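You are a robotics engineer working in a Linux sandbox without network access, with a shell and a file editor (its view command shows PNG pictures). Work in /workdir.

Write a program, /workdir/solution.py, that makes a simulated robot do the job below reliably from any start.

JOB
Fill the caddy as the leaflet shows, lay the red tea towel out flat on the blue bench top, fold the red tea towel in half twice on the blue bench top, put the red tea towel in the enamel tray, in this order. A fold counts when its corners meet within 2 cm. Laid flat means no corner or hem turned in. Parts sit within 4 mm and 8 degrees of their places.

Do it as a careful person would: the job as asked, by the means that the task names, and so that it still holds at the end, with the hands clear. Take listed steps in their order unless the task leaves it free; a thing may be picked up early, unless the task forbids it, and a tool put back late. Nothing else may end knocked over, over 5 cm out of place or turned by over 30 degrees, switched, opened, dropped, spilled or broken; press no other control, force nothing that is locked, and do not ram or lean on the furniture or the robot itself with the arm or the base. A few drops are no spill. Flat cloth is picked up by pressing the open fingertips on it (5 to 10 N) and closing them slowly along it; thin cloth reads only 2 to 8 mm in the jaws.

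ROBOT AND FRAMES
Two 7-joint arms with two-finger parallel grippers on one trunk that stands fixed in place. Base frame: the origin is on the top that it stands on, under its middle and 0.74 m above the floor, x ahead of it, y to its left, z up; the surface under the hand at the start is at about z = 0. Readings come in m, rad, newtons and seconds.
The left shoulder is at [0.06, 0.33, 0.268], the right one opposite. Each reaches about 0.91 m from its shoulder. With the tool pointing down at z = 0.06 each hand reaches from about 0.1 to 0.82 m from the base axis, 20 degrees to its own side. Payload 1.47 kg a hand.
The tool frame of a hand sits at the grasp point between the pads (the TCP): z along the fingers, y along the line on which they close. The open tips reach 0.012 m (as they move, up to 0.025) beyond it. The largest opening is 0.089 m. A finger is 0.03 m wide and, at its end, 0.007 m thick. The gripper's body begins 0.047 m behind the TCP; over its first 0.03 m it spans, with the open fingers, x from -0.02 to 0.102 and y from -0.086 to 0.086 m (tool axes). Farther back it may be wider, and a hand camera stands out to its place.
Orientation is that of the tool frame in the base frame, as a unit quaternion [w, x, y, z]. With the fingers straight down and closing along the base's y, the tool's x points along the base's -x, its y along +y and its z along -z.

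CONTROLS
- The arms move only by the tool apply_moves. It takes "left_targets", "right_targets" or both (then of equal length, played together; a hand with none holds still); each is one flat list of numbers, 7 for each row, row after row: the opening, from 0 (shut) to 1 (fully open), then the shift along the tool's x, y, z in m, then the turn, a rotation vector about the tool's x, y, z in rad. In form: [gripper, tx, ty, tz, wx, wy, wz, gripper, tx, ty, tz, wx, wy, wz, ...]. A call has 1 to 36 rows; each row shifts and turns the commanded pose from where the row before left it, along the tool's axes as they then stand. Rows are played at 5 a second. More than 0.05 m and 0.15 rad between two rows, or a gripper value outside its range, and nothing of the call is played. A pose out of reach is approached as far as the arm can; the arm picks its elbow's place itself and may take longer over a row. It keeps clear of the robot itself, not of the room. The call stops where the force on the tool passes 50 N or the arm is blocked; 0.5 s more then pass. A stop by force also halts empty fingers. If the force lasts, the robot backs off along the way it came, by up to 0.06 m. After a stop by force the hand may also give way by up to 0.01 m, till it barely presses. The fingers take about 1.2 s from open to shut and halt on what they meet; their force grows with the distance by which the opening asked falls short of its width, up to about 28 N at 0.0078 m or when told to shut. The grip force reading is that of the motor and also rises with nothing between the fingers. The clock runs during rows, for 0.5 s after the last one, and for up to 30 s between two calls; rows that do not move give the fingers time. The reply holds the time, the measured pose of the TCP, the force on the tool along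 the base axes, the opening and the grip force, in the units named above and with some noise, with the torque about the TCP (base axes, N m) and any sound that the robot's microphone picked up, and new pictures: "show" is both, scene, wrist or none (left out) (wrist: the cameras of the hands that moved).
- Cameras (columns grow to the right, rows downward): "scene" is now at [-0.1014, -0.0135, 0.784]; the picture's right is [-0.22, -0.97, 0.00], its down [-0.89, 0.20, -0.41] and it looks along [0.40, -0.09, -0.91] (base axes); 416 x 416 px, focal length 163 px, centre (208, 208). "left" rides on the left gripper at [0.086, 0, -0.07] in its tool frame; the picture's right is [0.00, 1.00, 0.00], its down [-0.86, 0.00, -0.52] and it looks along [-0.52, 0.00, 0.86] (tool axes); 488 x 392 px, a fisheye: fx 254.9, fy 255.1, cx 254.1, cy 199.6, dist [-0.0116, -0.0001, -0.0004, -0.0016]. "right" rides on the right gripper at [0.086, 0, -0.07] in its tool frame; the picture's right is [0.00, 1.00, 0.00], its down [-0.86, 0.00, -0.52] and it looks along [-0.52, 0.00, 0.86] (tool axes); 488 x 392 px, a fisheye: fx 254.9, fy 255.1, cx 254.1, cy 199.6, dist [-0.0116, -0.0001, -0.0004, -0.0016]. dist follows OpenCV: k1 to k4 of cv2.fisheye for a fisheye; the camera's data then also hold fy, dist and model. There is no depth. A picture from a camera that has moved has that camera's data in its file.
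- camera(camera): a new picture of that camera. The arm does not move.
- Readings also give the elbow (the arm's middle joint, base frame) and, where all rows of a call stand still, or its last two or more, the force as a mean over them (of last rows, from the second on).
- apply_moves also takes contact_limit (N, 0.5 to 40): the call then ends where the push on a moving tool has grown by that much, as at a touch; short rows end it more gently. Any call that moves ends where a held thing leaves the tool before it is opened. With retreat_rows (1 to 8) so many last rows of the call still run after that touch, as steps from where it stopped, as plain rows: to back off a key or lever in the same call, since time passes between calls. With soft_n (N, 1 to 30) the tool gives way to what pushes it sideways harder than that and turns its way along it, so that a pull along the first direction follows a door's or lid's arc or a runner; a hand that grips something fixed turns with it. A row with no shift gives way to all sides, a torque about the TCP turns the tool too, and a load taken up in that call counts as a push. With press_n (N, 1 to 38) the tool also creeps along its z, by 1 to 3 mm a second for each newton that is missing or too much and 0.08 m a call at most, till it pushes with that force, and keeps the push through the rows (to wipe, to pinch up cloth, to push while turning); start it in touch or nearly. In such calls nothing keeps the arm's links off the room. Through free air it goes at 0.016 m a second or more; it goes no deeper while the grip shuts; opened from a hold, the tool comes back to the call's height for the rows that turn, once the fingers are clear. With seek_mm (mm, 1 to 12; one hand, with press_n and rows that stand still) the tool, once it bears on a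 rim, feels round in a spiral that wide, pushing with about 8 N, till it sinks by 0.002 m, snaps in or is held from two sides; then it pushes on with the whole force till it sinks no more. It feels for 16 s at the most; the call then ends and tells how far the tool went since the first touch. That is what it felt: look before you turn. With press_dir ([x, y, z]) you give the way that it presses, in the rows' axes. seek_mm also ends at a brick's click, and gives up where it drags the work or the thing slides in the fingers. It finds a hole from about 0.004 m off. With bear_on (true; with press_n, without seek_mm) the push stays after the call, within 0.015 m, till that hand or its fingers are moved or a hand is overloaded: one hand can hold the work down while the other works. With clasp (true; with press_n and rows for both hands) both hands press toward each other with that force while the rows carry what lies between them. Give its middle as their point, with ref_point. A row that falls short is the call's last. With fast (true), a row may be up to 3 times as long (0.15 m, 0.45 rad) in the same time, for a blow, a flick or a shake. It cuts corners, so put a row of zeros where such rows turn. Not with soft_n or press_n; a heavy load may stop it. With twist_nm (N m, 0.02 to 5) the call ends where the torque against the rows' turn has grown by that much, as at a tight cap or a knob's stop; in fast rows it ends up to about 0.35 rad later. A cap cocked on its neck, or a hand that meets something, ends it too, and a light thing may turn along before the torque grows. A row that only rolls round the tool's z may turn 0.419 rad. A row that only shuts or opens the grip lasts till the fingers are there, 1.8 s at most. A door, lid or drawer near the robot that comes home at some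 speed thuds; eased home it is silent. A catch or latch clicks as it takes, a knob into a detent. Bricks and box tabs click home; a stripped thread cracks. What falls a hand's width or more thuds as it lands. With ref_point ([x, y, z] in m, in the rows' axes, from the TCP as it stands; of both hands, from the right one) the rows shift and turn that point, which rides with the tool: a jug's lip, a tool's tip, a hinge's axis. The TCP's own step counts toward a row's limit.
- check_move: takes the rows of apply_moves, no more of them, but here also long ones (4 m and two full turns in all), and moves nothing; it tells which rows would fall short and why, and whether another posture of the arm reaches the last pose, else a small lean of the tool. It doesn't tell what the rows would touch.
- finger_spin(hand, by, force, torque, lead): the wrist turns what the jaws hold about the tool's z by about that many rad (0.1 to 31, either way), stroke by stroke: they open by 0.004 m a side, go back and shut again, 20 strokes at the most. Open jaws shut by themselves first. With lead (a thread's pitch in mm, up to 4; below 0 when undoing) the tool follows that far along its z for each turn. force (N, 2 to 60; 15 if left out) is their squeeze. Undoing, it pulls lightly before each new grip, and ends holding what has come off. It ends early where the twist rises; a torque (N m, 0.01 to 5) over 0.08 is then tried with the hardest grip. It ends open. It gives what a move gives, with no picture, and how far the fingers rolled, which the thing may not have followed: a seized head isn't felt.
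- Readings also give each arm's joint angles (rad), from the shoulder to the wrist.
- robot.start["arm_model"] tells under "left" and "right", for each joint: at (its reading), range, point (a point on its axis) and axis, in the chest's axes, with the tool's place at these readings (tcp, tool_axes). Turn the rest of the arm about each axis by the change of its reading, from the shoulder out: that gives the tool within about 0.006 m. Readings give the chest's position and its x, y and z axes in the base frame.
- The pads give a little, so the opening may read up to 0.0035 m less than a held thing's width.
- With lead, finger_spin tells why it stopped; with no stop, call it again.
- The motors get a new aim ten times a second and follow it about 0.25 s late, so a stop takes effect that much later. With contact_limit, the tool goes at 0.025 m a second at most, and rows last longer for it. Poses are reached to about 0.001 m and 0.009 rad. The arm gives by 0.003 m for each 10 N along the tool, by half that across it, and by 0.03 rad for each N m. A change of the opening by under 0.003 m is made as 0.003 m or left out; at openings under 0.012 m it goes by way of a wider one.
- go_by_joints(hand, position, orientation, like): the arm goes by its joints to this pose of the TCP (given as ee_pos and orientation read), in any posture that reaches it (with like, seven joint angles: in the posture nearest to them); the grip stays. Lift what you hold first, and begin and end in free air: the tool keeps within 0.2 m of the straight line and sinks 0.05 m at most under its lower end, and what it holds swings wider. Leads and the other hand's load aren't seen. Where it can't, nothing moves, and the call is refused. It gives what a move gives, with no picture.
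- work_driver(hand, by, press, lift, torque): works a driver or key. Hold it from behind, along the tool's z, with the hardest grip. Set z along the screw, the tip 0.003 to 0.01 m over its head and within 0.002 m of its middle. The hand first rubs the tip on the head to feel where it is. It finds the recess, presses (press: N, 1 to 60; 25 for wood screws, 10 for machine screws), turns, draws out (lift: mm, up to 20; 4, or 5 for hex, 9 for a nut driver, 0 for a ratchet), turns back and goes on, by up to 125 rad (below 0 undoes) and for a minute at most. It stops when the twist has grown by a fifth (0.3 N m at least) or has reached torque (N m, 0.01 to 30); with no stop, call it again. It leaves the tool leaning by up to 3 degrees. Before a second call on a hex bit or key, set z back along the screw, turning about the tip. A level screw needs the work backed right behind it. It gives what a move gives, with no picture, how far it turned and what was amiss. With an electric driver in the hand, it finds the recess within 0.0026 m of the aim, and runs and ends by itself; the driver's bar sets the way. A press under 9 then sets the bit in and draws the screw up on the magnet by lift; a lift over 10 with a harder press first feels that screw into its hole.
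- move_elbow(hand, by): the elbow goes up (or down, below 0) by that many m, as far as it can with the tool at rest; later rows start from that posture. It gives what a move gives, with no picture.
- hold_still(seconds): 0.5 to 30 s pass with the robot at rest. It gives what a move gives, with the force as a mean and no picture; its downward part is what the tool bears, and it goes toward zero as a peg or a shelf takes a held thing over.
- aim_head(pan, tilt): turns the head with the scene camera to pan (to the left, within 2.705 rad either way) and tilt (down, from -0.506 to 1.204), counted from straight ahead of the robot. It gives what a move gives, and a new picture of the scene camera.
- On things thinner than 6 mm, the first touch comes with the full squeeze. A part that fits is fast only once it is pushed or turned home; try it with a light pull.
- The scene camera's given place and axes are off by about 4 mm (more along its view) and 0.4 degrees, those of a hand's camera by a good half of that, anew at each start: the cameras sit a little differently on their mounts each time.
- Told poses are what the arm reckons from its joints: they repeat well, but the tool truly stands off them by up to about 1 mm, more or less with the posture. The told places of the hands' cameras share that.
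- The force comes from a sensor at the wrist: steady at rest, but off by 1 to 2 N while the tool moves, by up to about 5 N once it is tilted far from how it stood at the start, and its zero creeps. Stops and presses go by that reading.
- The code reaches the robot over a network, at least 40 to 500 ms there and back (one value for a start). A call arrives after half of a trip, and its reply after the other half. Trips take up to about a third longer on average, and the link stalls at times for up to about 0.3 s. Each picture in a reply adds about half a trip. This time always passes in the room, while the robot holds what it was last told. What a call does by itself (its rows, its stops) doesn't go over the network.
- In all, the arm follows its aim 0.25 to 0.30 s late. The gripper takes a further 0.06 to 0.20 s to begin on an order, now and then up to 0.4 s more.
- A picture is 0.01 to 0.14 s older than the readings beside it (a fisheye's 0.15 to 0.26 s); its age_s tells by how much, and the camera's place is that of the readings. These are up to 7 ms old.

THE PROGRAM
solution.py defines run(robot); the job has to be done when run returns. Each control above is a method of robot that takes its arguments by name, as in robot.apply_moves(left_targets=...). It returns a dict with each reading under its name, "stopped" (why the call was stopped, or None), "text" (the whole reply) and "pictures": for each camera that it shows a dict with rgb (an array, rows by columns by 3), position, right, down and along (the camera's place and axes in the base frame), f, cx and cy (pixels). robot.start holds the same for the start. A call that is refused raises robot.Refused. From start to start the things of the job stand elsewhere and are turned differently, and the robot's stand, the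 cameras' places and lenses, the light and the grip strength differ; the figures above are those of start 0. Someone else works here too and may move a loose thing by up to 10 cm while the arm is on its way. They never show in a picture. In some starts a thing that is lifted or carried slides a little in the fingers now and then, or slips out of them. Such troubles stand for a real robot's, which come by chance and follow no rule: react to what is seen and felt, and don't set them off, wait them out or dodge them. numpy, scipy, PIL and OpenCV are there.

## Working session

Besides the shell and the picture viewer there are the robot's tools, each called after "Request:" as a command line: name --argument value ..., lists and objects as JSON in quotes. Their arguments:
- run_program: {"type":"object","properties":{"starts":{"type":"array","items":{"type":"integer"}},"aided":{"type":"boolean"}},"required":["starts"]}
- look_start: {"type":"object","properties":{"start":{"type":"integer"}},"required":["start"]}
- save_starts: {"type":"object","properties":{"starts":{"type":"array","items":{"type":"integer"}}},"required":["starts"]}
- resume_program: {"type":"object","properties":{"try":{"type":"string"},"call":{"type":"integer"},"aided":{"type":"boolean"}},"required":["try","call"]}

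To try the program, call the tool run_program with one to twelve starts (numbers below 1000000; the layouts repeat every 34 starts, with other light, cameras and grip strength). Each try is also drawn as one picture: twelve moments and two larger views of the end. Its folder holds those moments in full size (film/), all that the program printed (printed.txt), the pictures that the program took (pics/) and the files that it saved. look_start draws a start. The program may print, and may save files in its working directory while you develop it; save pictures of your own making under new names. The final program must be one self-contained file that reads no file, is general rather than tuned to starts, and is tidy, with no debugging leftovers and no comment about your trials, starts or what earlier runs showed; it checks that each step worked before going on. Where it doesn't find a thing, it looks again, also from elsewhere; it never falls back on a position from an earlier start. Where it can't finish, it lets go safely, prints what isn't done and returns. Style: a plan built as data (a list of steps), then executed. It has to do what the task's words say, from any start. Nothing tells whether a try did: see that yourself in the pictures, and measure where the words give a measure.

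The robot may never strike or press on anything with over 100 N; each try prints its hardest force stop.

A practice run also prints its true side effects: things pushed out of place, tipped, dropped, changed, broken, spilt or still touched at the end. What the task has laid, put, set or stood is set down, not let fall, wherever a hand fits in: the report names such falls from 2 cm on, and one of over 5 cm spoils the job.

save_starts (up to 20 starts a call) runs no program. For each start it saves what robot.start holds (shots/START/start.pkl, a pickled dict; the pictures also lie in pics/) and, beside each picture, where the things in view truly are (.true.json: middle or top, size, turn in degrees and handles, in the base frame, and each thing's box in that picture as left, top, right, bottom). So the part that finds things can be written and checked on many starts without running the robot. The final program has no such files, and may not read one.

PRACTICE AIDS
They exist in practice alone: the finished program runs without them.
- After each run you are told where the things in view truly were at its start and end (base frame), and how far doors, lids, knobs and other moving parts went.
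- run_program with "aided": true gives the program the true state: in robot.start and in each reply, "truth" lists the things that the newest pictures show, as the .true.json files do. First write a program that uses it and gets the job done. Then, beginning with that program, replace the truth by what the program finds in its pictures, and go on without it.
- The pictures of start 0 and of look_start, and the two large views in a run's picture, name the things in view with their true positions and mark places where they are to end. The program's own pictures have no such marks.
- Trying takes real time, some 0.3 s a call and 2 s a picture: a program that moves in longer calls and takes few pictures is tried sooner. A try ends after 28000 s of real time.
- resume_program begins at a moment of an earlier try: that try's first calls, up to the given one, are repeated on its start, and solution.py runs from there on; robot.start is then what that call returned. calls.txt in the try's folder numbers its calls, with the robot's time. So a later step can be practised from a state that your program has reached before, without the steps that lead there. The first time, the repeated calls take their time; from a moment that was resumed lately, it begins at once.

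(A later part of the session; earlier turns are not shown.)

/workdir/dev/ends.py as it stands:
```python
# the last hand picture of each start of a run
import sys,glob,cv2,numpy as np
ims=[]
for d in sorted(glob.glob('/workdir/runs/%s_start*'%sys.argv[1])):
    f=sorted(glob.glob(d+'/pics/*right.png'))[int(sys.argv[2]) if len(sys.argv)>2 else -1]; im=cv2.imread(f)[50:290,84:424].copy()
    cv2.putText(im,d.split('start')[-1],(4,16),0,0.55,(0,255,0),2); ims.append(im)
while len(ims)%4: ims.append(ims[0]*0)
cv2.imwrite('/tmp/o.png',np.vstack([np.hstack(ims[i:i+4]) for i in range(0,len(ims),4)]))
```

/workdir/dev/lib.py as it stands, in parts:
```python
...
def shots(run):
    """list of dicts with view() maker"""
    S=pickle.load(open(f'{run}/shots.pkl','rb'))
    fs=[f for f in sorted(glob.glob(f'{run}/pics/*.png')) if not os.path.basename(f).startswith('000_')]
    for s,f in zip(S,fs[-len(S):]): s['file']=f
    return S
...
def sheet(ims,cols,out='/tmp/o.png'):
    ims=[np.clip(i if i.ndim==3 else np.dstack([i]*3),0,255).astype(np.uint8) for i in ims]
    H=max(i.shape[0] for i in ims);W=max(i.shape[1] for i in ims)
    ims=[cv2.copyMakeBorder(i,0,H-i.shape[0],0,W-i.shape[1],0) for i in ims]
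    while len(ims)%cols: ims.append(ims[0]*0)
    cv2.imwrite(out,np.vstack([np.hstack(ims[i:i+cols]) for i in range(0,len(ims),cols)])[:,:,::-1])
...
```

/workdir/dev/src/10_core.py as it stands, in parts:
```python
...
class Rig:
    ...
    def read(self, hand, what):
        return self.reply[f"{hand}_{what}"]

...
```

Request:
run_program --starts '[14,2002,2007,207,17,214,10,30,2003,212,449,1065]' --aided true

```text
start 14: the program ran to its end; ended at 513 s after 251 calls; force stops 0; side effects: none; picture: runs/124_start14/film.png
truly, at the start (base frame, m): sauce caddy middle [0.488, -0.777, 0.017], turned 93.0 degrees; tomato sauce bottle middle [0.279, -0.578, 0.065], turned -60.0 degrees; mustard bottle middle [0.377, -0.597, 0.065], turned -60.0 degrees; relish bottle middle [0.531, -0.562, 0.065], turned 30.0 degrees; salt pot middle [0.315, -0.742, 0.035], turned 73.0 degrees; pepper pot middle [0.486, -0.629, 0.035], turned 134.0 degrees; herb pot middle [0.235, -0.682, 0.035], turned -152.0 degrees; red tea towel middle [0.371, -0.292, 0.003], its own corners [[0.444, -0.251, 0.002], [0.187, -0.088, 0.005], [0.358, -0.317, 0.002], [0.55, -0.496, 0.004]], 72% lying open; blue bench top top [0.24, -0.3, 0.0], turned 90.0 degrees; towel tray top [0.395, 0.045, 0.004], turned 90.0 degrees; leaflet middle [0.057, -0.686, 0.133], turned 83.0 degrees; enamel tray middle [0.395, 0.045, 0.015], turned 90.0 degrees
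truly, at the end (base frame, m): red tea towel middle [0.412, 0.05, 0.008], its own corners [[0.523, 0.121, 0.007], [0.523, 0.125, 0.005], [0.518, 0.124, 0.009], [0.521, 0.116, 0.008]], 27% lying open; blue bench top top [0.24, -0.3, 0.0], turned 90.0 degrees; towel tray top [0.395, 0.045, 0.004], turned 90.0 degrees; enamel tray middle [0.395, 0.045, 0.015], turned 90.0 degrees
The caddy is filled, and the towel lies folded in the tray.

start 2002: the program ran to its end; ended at 496 s after 263 calls; force stops 0; side effects: none; picture: runs/124_start2002/film.png
truly, at the start (base frame, m): sauce caddy middle [0.513, -0.635, 0.017], turned 94.0 degrees; tomato sauce bottle middle [0.349, -0.543, 0.065], turned -131.0 degrees; mustard bottle middle [0.249, -0.613, 0.065], turned 166.0 degrees; relish bottle middle [0.284, -0.691, 0.065], turned -81.0 degrees; salt pot middle [0.432, -0.825, 0.035], turned 125.0 degrees; pepper pot middle [0.366, -0.624, 0.035], turned -82.0 degrees; herb pot middle [0.382, -0.702, 0.035], turned 155.0 degrees; red tea towel middle [0.377, -0.287, 0.003], its own corners [[0.45, -0.245, 0.002], [0.192, -0.085, 0.004], [0.365, -0.313, 0.002], [0.558, -0.49, 0.004]], 72% lying open; blue bench top top [0.24, -0.3, 0.0], turned 90.0 degrees; towel tray top [0.395, 0.045, 0.004], turned 90.0 degrees; leaflet middle [0.087, -0.652, 0.133], turned 91.0 degrees; enamel tray middle [0.395, 0.045, 0.015], turned 90.0 degrees
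truly, at the end (base frame, m): sauce caddy middle [0.513, -0.635, 0.017], turned 94.0 degrees; mustard bottle middle [0.483, -0.638, 0.073], turned 170.0 degrees; relish bottle middle [0.48, -0.575, 0.073], turned -76.0 degrees; pepper pot middle [0.546, -0.632, 0.043], turned -32.0 degrees; herb pot middle [0.541, -0.569, 0.043], turned -155.0 degrees; red tea towel middle [0.404, 0.049, 0.009], its own corners [[0.518, 0.117, 0.007], [0.516, 0.12, 0.005], [0.511, 0.122, 0.009], [0.513, 0.12, 0.008]], 27% lying open; blue bench top top [0.24, -0.3, 0.0], turned 90.0 degrees; towel tray top [0.395, 0.045, 0.004], turned 90.0 degrees; enamel tray middle [0.395, 0.045, 0.015], turned 90.0 degrees
The caddy is filled, and the towel lies folded in the tray.

start 2007: the program ran to its end; ended at 517 s after 246 calls; force stops 0; side effects: none; picture: runs/124_start2007/film.png
truly, at the start (base frame, m): sauce caddy middle [0.516, -0.576, 0.017], turned 94.0 degrees; tomato sauce bottle middle [0.208, -0.483, 0.065], turned 100.0 degrees; mustard bottle middle [0.343, -0.675, 0.065], turned 5.0 degrees; relish bottle middle [0.303, -0.774, 0.065], turned 31.0 degrees; salt pot middle [0.482, -0.785, 0.035], turned 90.0 degrees; pepper pot middle [0.314, -0.477, 0.035], turned -26.0 degrees; herb pot middle [0.198, -0.575, 0.035], turned -124.0 degrees; red tea towel middle [0.416, -0.248, 0.003], its own corners [[0.489, -0.208, 0.002], [0.234, -0.043, 0.004], [0.405, -0.273, 0.002], [0.593, -0.454, 0.004]], 72% lying open; blue bench top top [0.24, -0.25, 0.0], turned 90.0 degrees; towel tray top [0.395, 0.095, 0.004], turned 90.0 degrees; leaflet middle [0.038, -0.64, 0.133], turned 94.0 degrees; enamel tray middle [0.395, 0.095, 0.015],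 turned 90.0 degrees
truly, at the end (base frame, m): sauce caddy middle [0.517, -0.576, 0.017], turned 94.0 degrees; relish bottle middle [0.482, -0.514, 0.073], turned 34.0 degrees; herb pot middle [0.546, -0.51, 0.043], turned -120.0 degrees; red tea towel middle [0.405, 0.095, 0.008], its own corners [[0.518, 0.167, 0.006], [0.519, 0.165, 0.005], [0.51, 0.169, 0.009], [0.514, 0.166, 0.008]], 27% lying open; blue bench top top [0.24, -0.25, 0.0], turned 90.0 degrees; towel tray top [0.395, 0.095, 0.004], turned 90.0 degrees; enamel tray middle [0.395, 0.095, 0.015], turned 90.0 degrees
The caddy is filled, and the towel lies folded in the tray.

start 207: the program ran to its end; ended at 543 s after 246 calls; force stops 0; side effects: none; picture: runs/124_start207/film.png
truly, at the start (base frame, m): sauce caddy middle [0.506, -0.653, 0.017], turned 86.0 degrees; tomato sauce bottle middle [0.224, -0.671, 0.065], turned -95.0 degrees; mustard bottle middle [0.308, -0.792, 0.065], turned -123.0 degrees; relish bottle middle [0.15, -0.44, 0.065], turned -43.0 degrees; salt pot middle [0.212, -0.778, 0.035], turned -10.0 degrees; pepper pot middle [0.39, -0.646, 0.035], turned -39.0 degrees; herb pot middle [0.352, -0.578, 0.035], turned -52.0 degrees; red tea towel middle [0.331, -0.295, 0.003], its own corners [[0.404, -0.256, 0.002], [0.152, -0.087, 0.004], [0.318, -0.319, 0.002], [0.505, -0.503, 0.004]], 72% lying open; blue bench top top [0.24, -0.3, 0.0], turned 90.0 degrees; towel tray top [0.395, 0.045, 0.004], turned 90.0 degrees; enamel tray middle [0.395, 0.045, 0.015], turned 90.0 degrees; leaflet middle [0.017, -0.722, 0.133], turned 94.0 degrees
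truly, at the end (base frame, m): sauce caddy middle [0.506, -0.653, 0.017], turned 85.0 degrees; mustard bottle middle [0.474, -0.65, 0.073], turned -127.0 degrees; relish bottle middle [0.479, -0.589, 0.073], turned -63.0 degrees; herb pot middle [0.543, -0.594, 0.043], turned -86.0 degrees; red tea towel middle [0.404, 0.047, 0.008], its own corners [[0.517, 0.112, 0.007], [0.516, 0.111, 0.005], [0.517, 0.114, 0.01], [0.518, 0.114, 0.008]], 27% lying open; blue bench top top [0.24, -0.3, 0.0], turned 90.0 degrees; towel tray top [0.395, 0.045, 0.004], turned 90.0 degrees; enamel tray middle [0.395, 0.045, 0.015], turned 90.0 degrees
The caddy is filled, and the towel lies folded in the tray.

start 17: the program ran to its end; ended at 201 s after 119 calls; force stops 0; side effects: none; picture: runs/124_start17/film.png
truly, at the start (base frame, m): sauce caddy middle [0.491, -0.7, 0.017], turned 91.0 degrees; tomato sauce bottle middle [0.237, -0.473, 0.065], turned 1.0 degrees; mustard bottle middle [0.316, -0.602, 0.065], turned -119.0 degrees; relish bottle middle [0.221, -0.671, 0.065], turned 163.0 degrees; salt pot middle [0.287, -0.844, 0.035], turned 158.0 degrees; pepper pot middle [0.347, -0.791, 0.035], turned -107.0 degrees; herb pot middle [0.311, -0.69, 0.035], turned 20.0 degrees; red tea towel middle [0.389, -0.313, 0.003], its own corners [[0.463, -0.278, 0.002], [0.221, -0.096, 0.004], [0.375, -0.337, 0.002], [0.552, -0.53, 0.004]], 72% lying open; blue bench top top [0.24, -0.3, 0.0], turned 90.0 degrees; towel tray top [0.395, 0.045, 0.004], turned 90.0 degrees; enamel tray middle [0.395, 0.045, 0.015], turned 90.0 degrees; leaflet middle [0.033, -0.635, 0.133], turned 82.0 degrees
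truly, at the end (base frame, m): sauce caddy middle [0.491, -0.698, 0.017], turned 89.0 degrees; tomato sauce bottle middle [0.461, -0.761, 0.073], turned 0.0 degrees; mustard bottle middle [0.461, -0.699, 0.073], turned -120.0 degrees; relish bottle middle [0.462, -0.634, 0.073], turned 162.0 degrees; salt pot middle [0.523, -0.761, 0.043], turned 157.0 degrees; pepper pot middle [0.525, -0.697, 0.043], turned -78.0 degrees; herb pot middle [0.523, -0.635, 0.043], turned 26.0 degrees; red tea towel middle [0.389, -0.313, 0.003], its own corners [[0.463, -0.278, 0.002], [0.221, -0.096, 0.004], [0.375, -0.337, 0.002], [0.552, -0.53, 0.004]], 72% lying open; blue bench top top [0.24, -0.3, 0.0], turned 90.0 degrees; towel tray top [0.395, 0.045, 0.004], turned 90.0 degrees; enamel tray middle [0.395, 0.045, 0.015], turned 90.0 degrees
Trying again to lay the towel out flat: the tray is not in sight.
Trying again to lay the towel out flat: the tray is not in sight.
Stopped: the tray is not in sight. Not done: lay the towel out flat; fold the towel in half; turn the folded towel to the bench's edge; fold the towel in half again; turn the towel's hems to the bench's edge; put the towel in the tray.

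start 214: the program ran to its end; ended at 502 s after 251 calls; force stops 0; side effects: none; picture: runs/124_start214/film.png
truly, at the start (base frame, m): sauce caddy middle [0.507, -0.657, 0.017], turned 86.0 degrees; tomato sauce bottle middle [0.329, -0.558, 0.065], turned 68.0 degrees; mustard bottle middle [0.271, -0.733, 0.065], turned -35.0 degrees; relish bottle middle [0.343, -0.643, 0.065], turned 32.0 degrees; salt pot middle [0.296, -0.863, 0.035], turned 66.0 degrees; pepper pot middle [0.41, -0.801, 0.035], turned -124.0 degrees; herb pot middle [0.174, -0.47, 0.035], turned 104.0 degrees; red tea towel middle [0.353, -0.288, 0.003], its own corners [[0.425, -0.248, 0.002], [0.171, -0.084, 0.004], [0.341, -0.314, 0.002], [0.531, -0.494, 0.004]], 72% lying open; blue bench top top [0.24, -0.3, 0.0], turned 90.0 degrees; towel tray top [0.395, 0.045, 0.004], turned 90.0 degrees; leaflet middle [0.096, -0.765, 0.133], turned 87.0 degrees; enamel tray middle [0.395, 0.045, 0.015], turned 90.0 degrees
truly, at the end (base frame, m): sauce caddy middle [0.51, -0.656, 0.017], turned 85.0 degrees; mustard bottle middle [0.481, -0.654, 0.073], turned -40.0 degrees; relish bottle middle [0.487, -0.591, 0.073], turned 26.0 degrees; herb pot middle [0.549, -0.594, 0.043], turned 98.0 degrees; red tea towel middle [0.41, 0.045, 0.009], its own corners [[0.524, 0.118, 0.006], [0.519, 0.123, 0.005], [0.518, 0.117, 0.009], [0.52, 0.11, 0.008]], 26% lying open; blue bench top top [0.24, -0.3, 0.0], turned 90.0 degrees; towel tray top [0.395, 0.045, 0.004], turned 90.0 degrees; enamel tray middle [0.395, 0.045, 0.015], turned 90.0 degrees
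The caddy is filled, and the towel lies folded in the tray.

start 10: the program ran to its end; ended at 522 s after 273 calls; force stops 0; side effects: none; picture: runs/124_start10/film.png
truly, at the start (base frame, m): sauce caddy middle [0.507, -0.657, 0.017], turned 86.0 degrees; tomato sauce bottle middle [0.329, -0.558, 0.065], turned 68.0 degrees; mustard bottle middle [0.271, -0.733, 0.065], turned -35.0 degrees; relish bottle middle [0.343, -0.643, 0.065], turned 32.0 degrees; salt pot middle [0.296, -0.863, 0.035], turned 66.0 degrees; pepper pot middle [0.41, -0.801, 0.035], turned -124.0 degrees; herb pot middle [0.174, -0.47, 0.035], turned 104.0 degrees; red tea towel middle [0.353, -0.288, 0.003], its own corners [[0.425, -0.248, 0.002], [0.171, -0.084, 0.004], [0.341, -0.314, 0.002], [0.531, -0.494, 0.004]], 72% lying open; blue bench top top [0.24, -0.3, 0.0], turned 90.0 degrees; towel tray top [0.395, 0.045, 0.004], turned 90.0 degrees; leaflet middle [0.095, -0.765, 0.133], turned 87.0 degrees; enamel tray middle [0.395, 0.045, 0.015], turned 90.0 degrees
truly, at the end (base frame, m): sauce caddy middle [0.509, -0.658, 0.017], turned 85.0 degrees; relish bottle middle [0.486, -0.594, 0.073], turned 27.0 degrees; herb pot middle [0.547, -0.599, 0.043], turned 98.0 degrees; red tea towel middle [0.404, 0.046, 0.009], its own corners [[0.519, 0.109, 0.006], [0.514, 0.112, 0.005], [0.517, 0.117, 0.01], [0.523, 0.113, 0.008]], 28% lying open; blue bench top top [0.24, -0.3, 0.0], turned 90.0 degrees; towel tray top [0.395, 0.045, 0.004], turned 90.0 degrees; enamel tray middle [0.395, 0.045, 0.015], turned 90.0 degrees
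The caddy is filled, and the towel lies folded in the tray.

start 30: the program ran to its end; ended at 593 s after 268 calls; force stops 0; side effects: none; picture: runs/124_start30/film.png
truly, at the start (base frame, m): sauce caddy middle [0.513, -0.635, 0.017], turned 94.0 degrees; tomato sauce bottle middle [0.349, -0.544, 0.065], turned -131.0 degrees; mustard bottle middle [0.248, -0.613, 0.065], turned 166.0 degrees; relish bottle middle [0.283, -0.691, 0.065], turned -81.0 degrees; salt pot middle [0.432, -0.825, 0.035], turned 125.0 degrees; pepper pot middle [0.366, -0.624, 0.035], turned -82.0 degrees; herb pot middle [0.382, -0.702, 0.035], turned 155.0 degrees; red tea towel middle [0.377, -0.287, 0.003], its own corners [[0.45, -0.245, 0.002], [0.192, -0.085, 0.004], [0.365, -0.313, 0.002], [0.557, -0.491, 0.004]], 72% lying open; blue bench top top [0.24, -0.3, 0.0], turned 90.0 degrees; towel tray top [0.395, 0.045, 0.004], turned 90.0 degrees; leaflet middle [0.087, -0.652, 0.133], turned 91.0 degrees; enamel tray middle [0.395, 0.045, 0.015], turned 90.0 degrees
truly, at the end (base frame, m): sauce caddy middle [0.513, -0.635, 0.017], turned 94.0 degrees; mustard bottle middle [0.483, -0.638, 0.073], turned 169.0 degrees; relish bottle middle [0.479, -0.575, 0.073], turned -76.0 degrees; herb pot middle [0.541, -0.57, 0.043], turned -155.0 degrees; red tea towel middle [0.406, 0.05, 0.009], its own corners [[0.522, 0.12, 0.006], [0.519, 0.124, 0.005], [0.514, 0.119, 0.009], [0.517, 0.117, 0.008]], 26% lying open; blue bench top top [0.24, -0.3, 0.0], turned 90.0 degrees; towel tray top [0.395, 0.045, 0.004], turned 90.0 degrees; enamel tray middle [0.395, 0.045, 0.015], turned 90.0 degrees
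The caddy is filled, and the towel lies folded in the tray.

start 2003: the program ran to its end; ended at 470 s after 241 calls; force stops 0; side effects: none; picture: runs/124_start2003/film.png
truly, at the start (base frame, m): sauce caddy middle [0.505, -0.561, 0.017], turned -89.0 degrees; tomato sauce bottle middle [0.211, -0.416, 0.065], turned 37.0 degrees; mustard bottle middle [0.316, -0.62, 0.065], turned 16.0 degrees; relish bottle middle [0.288, -0.76, 0.065], turned -115.0 degrees; salt pot middle [0.207, -0.592, 0.035], turned -42.0 degrees; pepper pot middle [0.348, -0.471, 0.035], turned -27.0 degrees; herb pot middle [0.432, -0.73, 0.035], turned 42.0 degrees; red tea towel middle [0.393, -0.234, 0.003], its own corners [[0.461, -0.189, 0.002], [0.194, -0.046, 0.004], [0.382, -0.26, 0.002], [0.587, -0.424, 0.004]], 72% lying open; blue bench top top [0.24, -0.2, 0.0], turned 90.0 degrees; towel tray top [0.395, 0.145, 0.004], turned 90.0 degrees; leaflet middle [0.04, -0.653, 0.133], turned 99.0 degrees; enamel tray middle [0.395, 0.145, 0.015], turned 90.0 degrees
truly, at the end (base frame, m): sauce caddy middle [0.505, -0.561, 0.017], turned -89.0 degrees; red tea towel middle [0.407, 0.15, 0.008], its own corners [[0.528, 0.213, 0.005], [0.528, 0.2, 0.005], [0.513, 0.223, 0.011], [0.519, 0.22, 0.011]], 27% lying open; blue bench top top [0.24, -0.2, 0.0], turned 90.0 degrees; towel tray top [0.395, 0.145, 0.004], turned 90.0 degrees; enamel tray middle [0.395, 0.145, 0.015], turned 90.0 degrees
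The caddy is filled, and the towel lies folded in the tray.

start 212: the program ran to its end; ended at 614 s after 291 calls; force stops 0; side effects: none; picture: runs/124_start212/film.png
truly, at the start (base frame, m): sauce caddy middle [0.497, -0.597, 0.017], turned 80.0 degrees; tomato sauce bottle middle [0.313, -0.524, 0.065], turned 45.0 degrees; mustard bottle middle [0.506, -0.747, 0.065], turned 3.0 degrees; relish bottle middle [0.317, -0.663, 0.065], turned -166.0 degrees; salt pot middle [0.327, -0.446, 0.035], turned 15.0 degrees; pepper pot middle [0.317, -0.784, 0.035], turned 1.0 degrees; herb pot middle [0.346, -0.59, 0.035], turned 75.0 degrees; red tea towel middle [0.395, -0.236, 0.003], its own corners [[0.467, -0.195, 0.002], [0.21, -0.034, 0.004], [0.384, -0.262, 0.002], [0.576, -0.439, 0.004]], 72% lying open; blue bench top top [0.24, -0.25, 0.0], turned 90.0 degrees; towel tray top [0.395, 0.095, 0.004], turned 90.0 degrees; leaflet middle [0.025, -0.635, 0.133], turned 94.0 degrees; enamel tray middle [0.395, 0.095, 0.015], turned 90.0 degrees
truly, at the end (base frame, m): sauce caddy middle [0.497, -0.597, 0.017], turned 80.0 degrees; relish bottle middle [0.478, -0.53, 0.073], turned -163.0 degrees; herb pot middle [0.541, -0.541, 0.043], turned 125.0 degrees; red tea towel middle [0.404, 0.097, 0.008], its own corners [[0.515, 0.172, 0.007], [0.517, 0.173, 0.005], [0.508, 0.172, 0.01], [0.512, 0.172, 0.008]], 27% lying open; blue bench top top [0.24, -0.25, 0.0], turned 90.0 degrees; towel tray top [0.395, 0.095, 0.004], turned 90.0 degrees; enamel tray middle [0.395, 0.095, 0.015], turned 90.0 degrees
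The caddy is filled, and the towel lies folded in the tray.

start 449: the program ran to its end; ended at 514 s after 261 calls; force stops 0; side effects: none; picture: runs/124_start449/film.png
truly, at the start (base frame, m): sauce caddy middle [0.444, -0.643, 0.017], turned 94.0 degrees; tomato sauce bottle middle [0.12, -0.469, 0.065], turned 68.0 degrees; mustard bottle middle [0.255, -0.62, 0.065], turned 156.0 degrees; relish bottle middle [0.319, -0.547, 0.065], turned -94.0 degrees; salt pot middle [0.245, -0.727, 0.035], turned -84.0 degrees; pepper pot middle [0.35, -0.807, 0.035], turned -82.0 degrees; herb pot middle [0.281, -0.791, 0.035], turned -73.0 degrees; red tea towel middle [0.333, -0.303, 0.003], its own corners [[0.404, -0.261, 0.002], [0.143, -0.106, 0.004], [0.321, -0.329, 0.002], [0.518, -0.502, 0.004]], 72% lying open; blue bench top top [0.19, -0.3, 0.0], turned 90.0 degrees; towel tray top [0.345, 0.045, 0.004], turned 90.0 degrees; leaflet middle [0.001, -0.74, 0.133], turned 83.0 degrees; enamel tray middle [0.345, 0.045, 0.015], turned 90.0 degrees
truly, at the end (base frame, m): sauce caddy middle [0.448, -0.644, 0.017], turned 95.0 degrees; tomato sauce bottle middle [0.422, -0.711, 0.073], turned 71.0 degrees; mustard bottle middle [0.418, -0.646, 0.073], turned 160.0 degrees; relish bottle middle [0.411, -0.583, 0.073], turned -91.0 degrees; salt pot middle [0.245, -0.727, 0.035], turned -84.0 degrees; pepper pot middle [0.481, -0.64, 0.043], turned -77.0 degrees; herb pot middle [0.476, -0.58, 0.043], turned -68.0 degrees; red tea towel middle [0.333, -0.303, 0.003], its own corners [[0.404, -0.261, 0.002], [0.143, -0.106, 0.004], [0.321, -0.329, 0.002], [0.518, -0.502, 0.004]], 72% lying open; blue bench top top [0.19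, -0.3, 0.0], turned 90.0 degrees; towel tray top [0.345, 0.045, 0.004], turned 90.0 degrees; leaflet middle [0.001, -0.74, 0.133], turned 83.0 degrees
Stopped: the salt pot is not in sight. Not done: put the salt pot in the caddy; lay the towel out flat; fold the towel in half; turn the folded towel to the bench's edge; fold the towel in half again; turn the towel's hems to the bench's edge; put the towel in the tray.

start 1065: the program ran to its end; ended at 505 s after 268 calls; force stops 0; side effects: none; picture: runs/124_start1065/film.png
truly, at the start (base frame, m): sauce caddy middle [0.512, -0.637, 0.017], turned 93.0 degrees; tomato sauce bottle middle [0.344, -0.475, 0.065], turned 144.0 degrees; mustard bottle middle [0.334, -0.633, 0.065], turned -9.0 degrees; relish bottle middle [0.301, -0.559, 0.065], turned -144.0 degrees; salt pot middle [0.391, -0.752, 0.035], turned -5.0 degrees; pepper pot middle [0.327, -0.784, 0.035], turned -114.0 degrees; herb pot middle [0.394, -0.572, 0.035], turned -89.0 degrees; red tea towel middle [0.364, -0.24, 0.003], its own corners [[0.436, -0.199, 0.002], [0.18, -0.036, 0.004], [0.352, -0.265, 0.002], [0.543, -0.443, 0.004]], 72% lying open; blue bench top top [0.24, -0.25, 0.0], turned 90.0 degrees; towel tray top [0.395, 0.095, 0.004], turned 90.0 degrees; leaflet middle [0.08, -0.7, 0.133], turned 93.0 degrees; enamel tray middle [0.395, 0.095, 0.015], turned 90.0 degrees
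truly, at the end (base frame, m): sauce caddy middle [0.512, -0.637, 0.017], turned 93.0 degrees; red tea towel middle [0.409, 0.097, 0.009], its own corners [[0.523, 0.16, 0.006], [0.521, 0.167, 0.005], [0.518, 0.169, 0.009], [0.519, 0.168, 0.008]], 27% lying open; blue bench top top [0.24, -0.25, 0.0], turned 90.0 degrees; towel tray top [0.395, 0.095, 0.004], turned 90.0 degrees; enamel tray middle [0.395, 0.095, 0.015], turned 90.0 degrees
The caddy is filled, and the towel lies folded in the tray.
```

```bash
cd /workdir; python dev/sum.py 123; python dev/ends.py 123
```

```text
Traceback (most recent call last):
  File "/workdir/dev/ends.py", line 8, in <module>
    cv2.imwrite('/tmp/o.png',np.vstack([np.hstack(ims[i:i+4]) for i in range(0,len(ims),4)]))
                             ~~~~~~~~~^^^^^^^^^^^^^^^^^^^^^^^^^^^^^^^^^^^^^^^^^^^^^^^^^^^^^^
ValueError: need at least one array to concatenate
```

View /tmp/o.png

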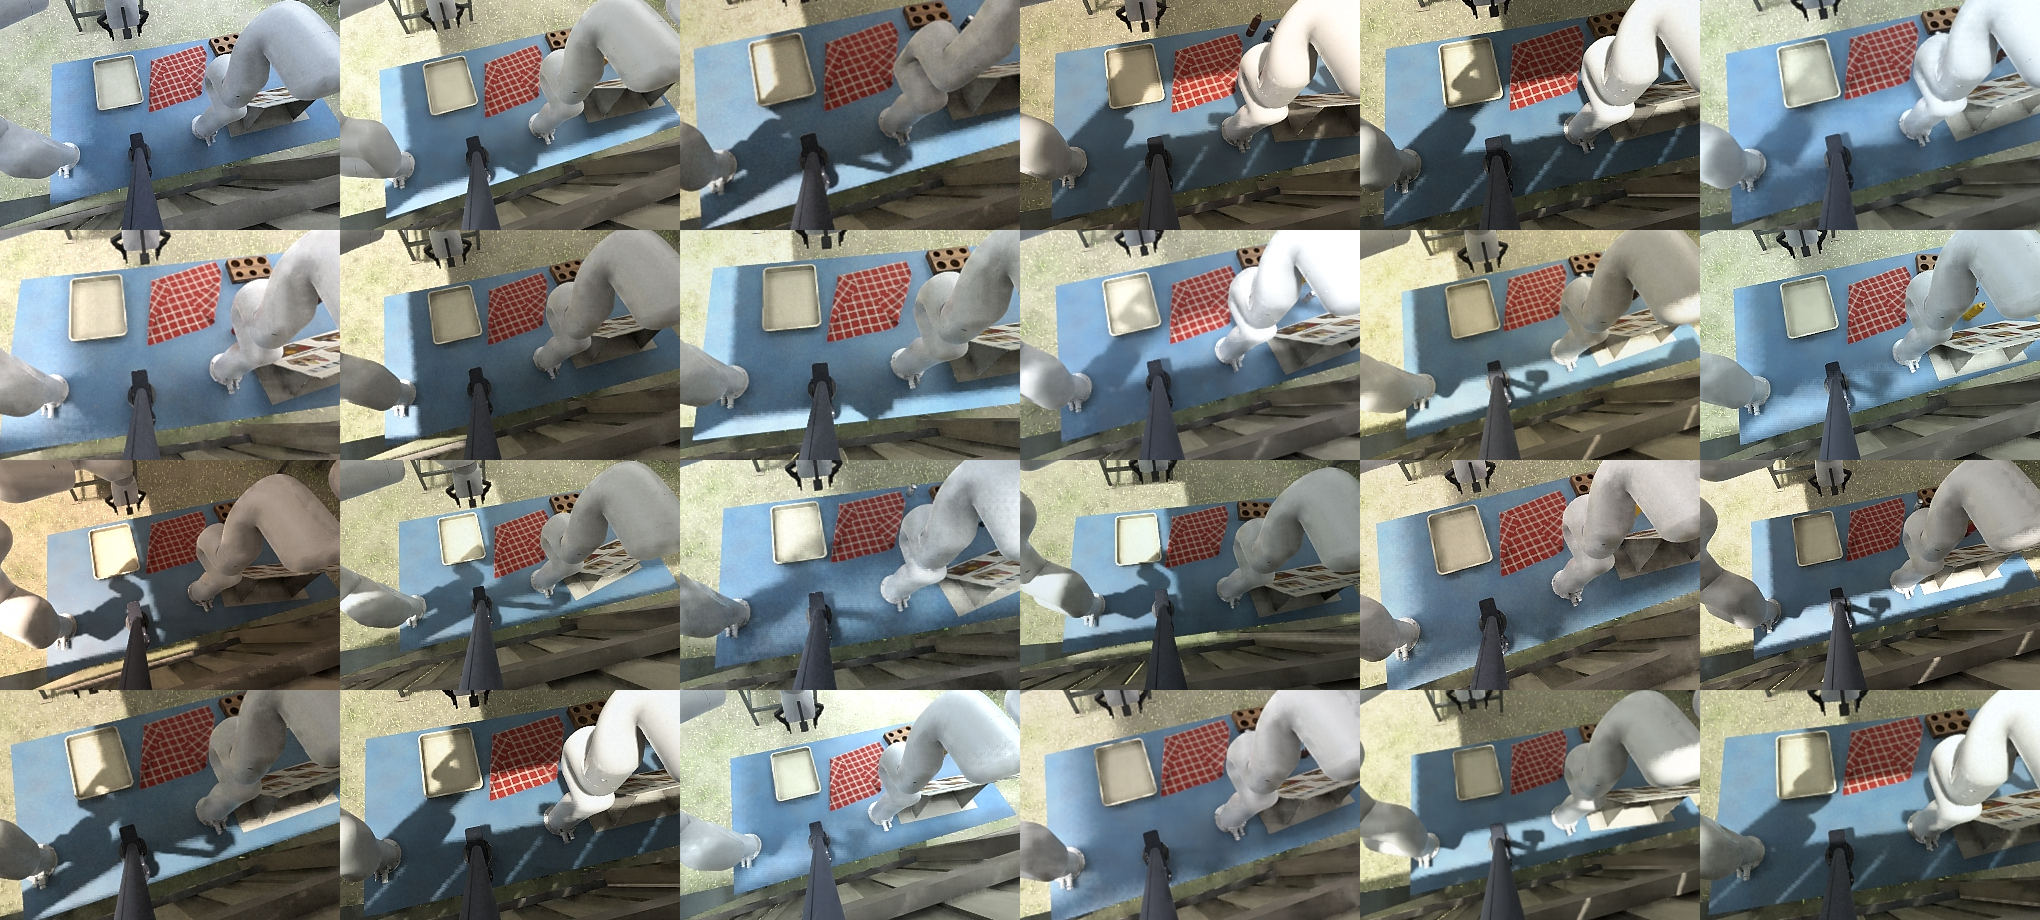

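```bash
cd /workdir; python dev/sum.py 124 | cut -c1-330; grep -h "TRAY" runs/124_*/log.txt | grep score | awk '{printf "%s ",$3}'; echo; grep "FOUND" runs/124_start449/log.txt | cut -c1-120 | head -14; python - <<'E'
exec(open('/workdir/dev/lib.py').read())
a=shots('runs/124_start17'); b=shots('runs/124_start449')
sheet([cv2.imread(s['file'])[:,:,::-1] for s in a[-2:]+b[-6:]],4)
E
```

```text
10 | flat 1.0/0.007 n2 | short [-2 2] | f1 [5 3 2] [-2 2 1] | out -04,-00,04 | f2 9 | end 9 top 0.032 rim ['-0.0138'] g 0.004
14 | flat 1.0/0.005 n1 | short [-2 2] | f1 [3 -1 2] [6 -1 2] | out -01,03 | f2 10 | end 9 top 0.033 rim ['-0.0107'] g 0.0041
17 | short | out | RETRY the tray is not in sight | RETRY the tray is not in sight | FAILED Traceback (most recent call last):
30 | flat 1.0/0.004 n2 | short [-1 2] | f1 [4 2 2] [-1 3 1] | out -05,02,03 | f2 10 | end 8 top 0.033 rim ['-0.0138'] g 0.0041
207 | flat 1.0/0.006 n1 | short [0 -0] | f1 [-1 1 2] [-1 1 1] | out -04,-01 | f2 5 | end 5 top 0.038 rim ['-0.0138'] g 0.0041
212 | flat 1.0/0.016 n1 | short [-2 -1] | f1 [0 -3 4] [-1 0 2] | out 04,06,01 | f2 11 | end 10 top 0.028 rim ['-0.0240'] g 0.0043 | TROUBLE the relish bottle has slipped out of the jaws put>try_to_put>h | TROUBLE the relish bottle has slipped out of the jaws put>try_to_put>h | TROUBLE stopped in row 5 (right hand): the held thin
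214 | flat 1.0/0.006 n2 | short [-2 1] | f1 [4 1 2] [3 -2 1] | out 02,03 | f2 14 | end 13 top 0.035 rim ['-0.0126'] g 0.004
449 | short | out | TROUBLE the salt pot is not in sight put>try_to_put | TROUBLE the salt pot is not in sight put>try_to_put | TROUBLE the salt pot is not in sight put>try_to_put | TROUBLE the salt pot is not in sight put>try_to_put | TROUBLE the salt pot is not in sight put>try_to_put | TROUBLE the salt pot is not in sight put
1065 | flat 1.0/0.01 n2 | short [-2 0] | f1 [6 -1 4] [1 2 2] | out 02,04,00 | f2 9 | end 10 top 0.04 rim ['-0.0157'] g 0.0038
2002 | flat 1.0/0.005 n2 | short [-3 1] | f1 [5 0 3] [3 0 2] | out -01,02 | f2 9 | end 8 top 0.036 rim ['-0.0150'] g 0.0041
2003 | flat 1.0/0.004 n1 | short [-1 -1] | f1 [-11 -6 4] [1 -1 1] | out 02,04 | f2 27 | end 28 top 0.026 rim ['-0.0120'] g 0.0044
2007 | flat 1.0/0.016 n1 | short [-1 1] | f1 [-2 -1 1] [2 -3 1] | out 00,-02 | f2 8 | end 10 top 0.025 rim ['-0.0196'] g 0.004
0.78 0.74 0.78 0.77 0.76 0.78 0.78 0.79 0.80 0.74 0.77 0.82 0.21 0.26 0.22 0.66 0.65 0.65 0.66 0.76 0.82 0.77 0.81 0.73 0.68 0.73 0.71 0.80 0.73 0.79 0.79 0.35 0.71 0.41 0.72 0.69 0.71 0.73 0.75 0.84 0.73 0.85 0.83 
FOUND relish bottle [ 0.32   -0.5462  0.    ] [0. 0. 1.] 0.74 err [1.  0.8 0. ] tilt 0
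FOUND mustard bottle [ 0.2549 -0.6206  0.    ] [0. 0. 1.] 0.64 err [-0.1 -0.6  0. ] tilt 0
FOUND tomato sauce bottle [ 0.1219 -0.468   0.    ] [0. 0. 1.] 0.48 err [1.9 1.  0. ] tilt 0
FOUND herb pot [ 0.2827 -0.7915  0.    ] [0. 0. 1.] 0.39 err [ 1.7 -0.5  0. ] tilt 0
FOUND pepper pot [ 0.3493 -0.8073  0.    ] [0. 0. 1.] 0.81 err [-0.7 -0.3  0. ] tilt 0
FOUND salt pot [ 0.0815 -0.9788  0.016 ] [-0.3816  0.9243  0.    ] 0.62 err [-176.9 -219.4  -19. ] tilt 0
FOUND relish bottle [ 0.32   -0.5459  0.    ] [0. 0. 1.] 0.71 err [1.  1.1 0. ] tilt 0
FOUND mustard bottle [ 0.2547 -0.6204  0.    ] [0. 0. 1.] 0.64 err [-0.3 -0.4  0. ] tilt 0
FOUND tomato sauce bottle [ 0.1195 -0.4681  0.    ] [0. 0. 1.] 0.71 err [-0.5  0.9  0. ] tilt 0
FOUND herb pot [ 0.2817 -0.7915  0.    ] [0. 0. 1.] 0.39 err [ 0.7 -0.5  0. ] tilt 0
FOUND pepper pot [ 0.3497 -0.8073  0.    ] [0. 0. 1.] 0.79 err [-0.3 -0.3  0. ] tilt 0
FOUND salt pot [ 0.2466 -0.7272  0.    ] [0. 0. 1.] 0.29 err [ 1.6 -0.2  0. ] tilt 0
FOUND salt pot [ 0.5198 -0.6032  0.    ] [0. 0. 1.] 0.40 err [274.8 123.8   0. ] tilt 0
FOUND salt pot [ 0.246  -0.7265  0.    ] [0. 0. 1.] 0.29 err [1.  0.5 0. ] tilt 0
```

View /tmp/o.png

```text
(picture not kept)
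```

```bash
cd /workdir; cat dev/src/30_caddy.py; sed -n '/def like/,/^class Plan/p' dev/src/20_view.py
```

```text
# ---------------------------------------------------------------- seeing the caddy and its parts

UP = vec(0, 0, 1)
Kind = namedtuple("Kind", "radius side painted cap height grip_z hole_radius")
BOTTLE = Kind(radius=0.021, side=0.09, painted=0.09, cap=0.112, height=0.13, grip_z=0.087, hole_radius=0.0217)
POT = Kind(radius=0.016, side=0.066, painted=0.046, cap=0.07, height=0.07, grip_z=0.06, hole_radius=0.0167)
CADDY_SIZE, CADDY_TOP, CADDY_FLOOR = vec(0.12, 0.188), 0.034, 0.008
SHEET_WIDTH, SHEET_TOP, SHEET_SLOPE = 0.42, 0.265, 0.5      # the leaflet leans back by that much of its height
WOOD = Colour((0.12, -0.15, -0.12), (0.06, 0.075, 0.19))
CHROME = Colour((-0.09, 0.05, 0.33), (0.05, 0.045, 0.27))

# What the leaflet shows: each part with its hole, in the caddy's own frame, and its colour.
Part = namedtuple("Part", "name kind hole colour")
LEAFLET = [
    Part("relish bottle", BOTTLE, (-0.031, 0.0627), Colour((0.2, -0.04, -0.7), (0.12, 0.1, 0.2))),
    Part("mustard bottle", BOTTLE, (-0.031, 0), Colour((0.12, -1.05, -0.22), (0.08, 0.3, 0.25))),
    Part("tomato sauce bottle", BOTTLE, (-0.031, -0.0627), Colour((0.9, 0.04, -0.62), (0.2, 0.1, 0.25))),
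    Part("herb pot", POT, (0.031, 0.0627), Colour((-0.56, -0.1, -0.58), (0.11, 0.1, 0.25))),
    Part("pepper pot", POT, (0.031, 0), Colour((-0.25, 0.18, -0.85), (0.12, 0.08, 0.22))),
    Part("salt pot", POT, (0.031, -0.0627), Colour((-0.11, 0.07, 0.05), (0.055, 0.04, 0.22))),
]
Found = namedtuple("Found", "foot axis score")      # the middle of a part's bottom, and the way to its top
PLAIN = 0.62        # the score from which a part is plain to see


def hole_of(part, caddy):
    return caddy[:2] + turned(part.hole, caddy[2])


def rims(parts, caddy):
    return at_height([circle(hole_of(part, caddy), part.kind.hole_radius) for part in parts], CADDY_TOP)


def fit_caddy(views, empty, caddy):
    """The caddy's (x, y, angle) near a guess, measured on the holes still empty; or None."""
    caddy, found = fit_edges(views, lambda values, view: rims(empty, values), caddy, vec(0.005, 0.005, 0.02))
    return caddy if found[0] > 0.7 or found.mean() > 0.6 else None


def match_caddy(views, last=None):
    """The caddy's rough (x, y, angle) by its wood; if it was seen before, it has not been turned round."""
    def wood(local):
        holes = [np.linalg.norm(local - part.hole, axis=-1) < part.kind.hole_radius for part in LEAFLET]
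        return (np.abs(local) < CADDY_SIZE / 2).all(-1) & ~np.any(holes, 0)

    angles = rad(np.arange(0, 360, 3)) if last is None else last[2] + rad(np.arange(-60, 61, 3))
    plan = Plan(views, lambda view: view.like(WOOD), ((0.2, 0.65), (-1.0, -0.3)), CADDY_TOP)
    caddy, fit = plan.match(wood, CADDY_SIZE, angles)
    if fit < 0.15:
        raise Failed("the caddy is not in sight")
    return caddy


def calibrate_camera(views, caddy):
    """The correction of the camera's mount by which views from several sides agree on the caddy's holes."""
    def curves(values, view):
        view.remount(values[3:])
        return rims(LEAFLET, values)

    values, found = fit_edges(views, curves, vec(caddy, np.zeros(6)), vec(0.01, 0.01, 0.05, [0.002] * 3, [0.005] * 3))
    if found.mean() < 0.8:
        raise Failed("the caddy's holes are not in sight")
    return values[3:]


def find_sheet(views):
    """The middle of the leaflet's lower edge, and the way that it faces."""
    def behind_edge(local):
        return (local[..., 0] < 0) & (local[..., 0] > -0.04) & (np.abs(local[..., 1]) < SHEET_WIDTH / 2)

    plan = Plan(views, lambda view: 1 - view.like(BENCH), ((-0.02, 0.32), (-1.1, -0.35)), 0, step=0.004)
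    return plan.match(behind_edge, (0.056, SHEET_WIDTH), rad(np.arange(-20, 21, 2)))[0]


def facing(view, feet, axis, kind):
    """For parts at feet: the directions toward the camera and to the side, and the sine and cosine of the view."""
    sight = view.eye - feet - axis * kind.side / 2
    sight /= np.linalg.norm(sight, axis=-1, keepdims=True)
    side = np.cross(axis, sight)
    sine = np.linalg.norm(side, axis=-1, keepdims=True) + 1e-6
    return np.cross(side / sine, axis), side / sine, sine[..., 0], sight @ axis


def colours_of(part, axis):
    """The colours of a part's flank and top; a lying pot's flank is lit by the sky and looks lighter and less blue."""
    if part.kind is BOTTLE:
        return part.colour, part.colour
    middle, spread = part.colour
    return part.colour if axis[2] else Colour(tuple(middle + spread * vec(1, -1.3, 1.4)), spread), CHROME


def samples_of(kind, axis):
    """Points on a part's flank, on its top and just outside it: toward the camera, to the side and along its axis."""
    r = kind.radius
    flank = [(*(r * ray(a)), z * kind.painted) for a in (-0.8, 0, 0.8) for z in (0.1, 0.35, 0.6, 0.9)]
    top = [(*point, kind.side + (0.004 if axis[2] else -0.006)) for point in circle((0, 0), 0.6 * r, 6)]
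    top += [(0, 0, z) for z in (0.1, 0.11, 0.12) if kind is BOTTLE]
    ring = [(0, side * (r + 0.006), z * kind.side) for side in (-1, 1) for z in (0.15, 0.5, 0.9)]
    if axis[2]:
        return flank, top, ring + [(r + 0.006, 0, -0.004), (-r - 0.006, 0, kind.side + 0.01)]
    ring += [(0, side * 0.013, z) for side in (-1, 1) for z in (-0.012, max(kind.height - 0.004, kind.side + 0.016))]
    return flank, top, ring + [(0, 0, -0.014), (0, 0, kind.height + 0.014)]


def likeness(views, part, feet, axis):
    """How well the views show the part at each of the feet: its colours within its outline and not around it."""
    flank, top, ring = samples_of(part.kind, axis)
    sums = np.zeros((2, 3, len(feet)))
    for view in views:
        front, side, sine, cosine = facing(view, feet, axis, part.kind)
        body, lid = map(view.like, colours_of(part, axis))
        for row, (samples, layer, weight) in enumerate([(flank, body, sine ** 2), (top, lid, cosine > -0.3),
                                                        (ring, np.maximum(body, lid), 1)]):
            f, s, z = np.array(samples).T[..., None, None]
            value, seen = view.at(layer, feet + f * front + s * side + z * axis)
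            sums[:, row] += (value * seen).mean(0) * weight, seen.mean(0) * weight
    flank, top, ring = sums[0] / (sums[1] + [[0.02], [0.1], [0.1]])
    return np.sqrt((flank + 0.02) * (top + 0.02)) - 0.7 * ring


def likeliest(views, part, free, feet, axes):
    """The best of some places and directions for a part whose middle and top are to be on free places too."""
    scores = np.array([likeness(views, part, feet, axis)
                       * np.all([free((feet + axis * z)[:, :2]) for z in (part.kind.side / 2, part.kind.side)], 0)
                       for axis in axes])
    which, where = np.unravel_index(scores.argmax(), scores.shape)
    return Found(feet[where], axes[which], scores.max())


def fit_part(views, part, found):
    """A found part's place, measured on its two sides and the front of its bottom."""
    kind, heights, arc = part.kind, np.linspace(0.012, part.kind.side - 0.008, 12), np.linspace(-1.2, 1.2, 12)
    zeros, ones = np.zeros(12), np.ones(12)
    lines = [(zeros, ones, heights), (zeros, -ones, heights), (np.cos(arc), np.sin(arc), 0.001 * ones)]

    def pose(values):
        return Found(found.foot + vec(values[:2], 0), spin(values[2] * UP) @ found.axis, found.score)

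    def outline(values, view):
        foot, axis, _ = pose(values)
        front, side, _, _ = facing(view, foot, axis, kind)
        return np.array([foot + kind.radius * (np.outer(f, front) + np.outer(s, side)) + np.outer(z, axis)
                         for f, s, z in lines])

    return pose(fit_edges(views, outline, np.zeros(3), vec(0.004, 0.004, 0.1), (4, 3, 2))[0])


def cap_sign(views, part, found):
    """How much more a lying part's top differs from its middle than its foot does: a cap is narrower, or of metal."""
    kind, (foot, axis, _) = part.kind, found
    end, angles = np.linspace(0.006, 0.012, 3), np.linspace(-1.1, 1.1, 6)[:, None, None]
    line = foot + np.outer(vec(end, np.linspace(0.25, 0.7, 7) * kind.cap, kind.cap - end), axis)
    sign = 0
    for view in views:
        front, side, sine, _ = facing(view, foot, axis, kind)
        tones, seen = view.at(view.tone, line + kind.radius * (np.sin(angles) * side + np.cos(angles) * front))
        changes = np.linalg.norm(tones - np.median(tones[:, 3:-3], 1, keepdims=True), axis=-1).clip(0, 0.5)
        sign += seen.min() * sine ** 4 * (changes[:, -3:] - changes[:, :3]).mean()
    return sign


def find_part(views, part, free):
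    """Where a part stands, or lies, if that fits clearly better; free tells which places it could be at."""
    places = grid(np.arange(0.06, 0.6, 0.006), np.arange(-0.99, -0.25, 0.006)).reshape(-1, 2)
    places, near = places[free(places)], at_height(grid(*[np.arange(-0.006, 0.0061, 0.002)] * 2).reshape(-1, 2), 0)
    search = partial(likeliest, views, part, free)
    best = search(search(at_height(places, 0), [UP]).foot + near, [UP])
    if best.score < PLAIN:
        foot, axis, _ = search(at_height(places, part.kind.radius), at_height(circle((0, 0), 1, 24), 0))
        ways = [search(end + near, [spin(turn * UP) @ way for turn in (-0.1, 0, 0.1)])
                for end, way in ((foot, axis), (foot + part.kind.cap * axis, -axis))]
        lying = max(ways, key=lambda found: found.score + cap_sign(views, part, found))
        best = lying if lying.score > best.score + 0.11 else best
    return fit_part(views, part, best)


def middle_of(part, found):
    return (found.foot + found.axis * part.kind.side / 2)[:2]


def find_parts(views, parts, free):
    """Where each part is; of two that seem to be in one place, the less likely one is sought elsewhere."""
    def untaken(places):
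        return free(places) & (cdist(places, np.reshape(taken, (-1, 2))) > 0.025).all(1)

    finds, taken = {part: find_part(views, part, free) for part in parts}, []
    for part in sorted(parts, key=lambda part: -finds[part].score):
        if not untaken(middle_of(part, finds[part])[None]):
            finds[part] = find_part(views, part, untaken)
        taken.append(middle_of(part, finds[part]))
    return finds
    def like(self, colour):
        """For each pixel, 0 to 1, how well it has a colour."""
        if colour not in self.layers:
            misfit = (((self.tone - colour.middle) / colour.spread) ** 2).sum(2)
            self.layers[colour] = (1 / (1 + (misfit / 7) ** 3)).astype(np.float32)
        return self.layers[colour]

    def at(self, layer, points):
        """A layer's values where points appear, and 1 or 0 for whether each is in sight."""
        pixels = self.project(points)
        return pick(layer, pixels), pick(self.free, pixels)


class Plan:
```

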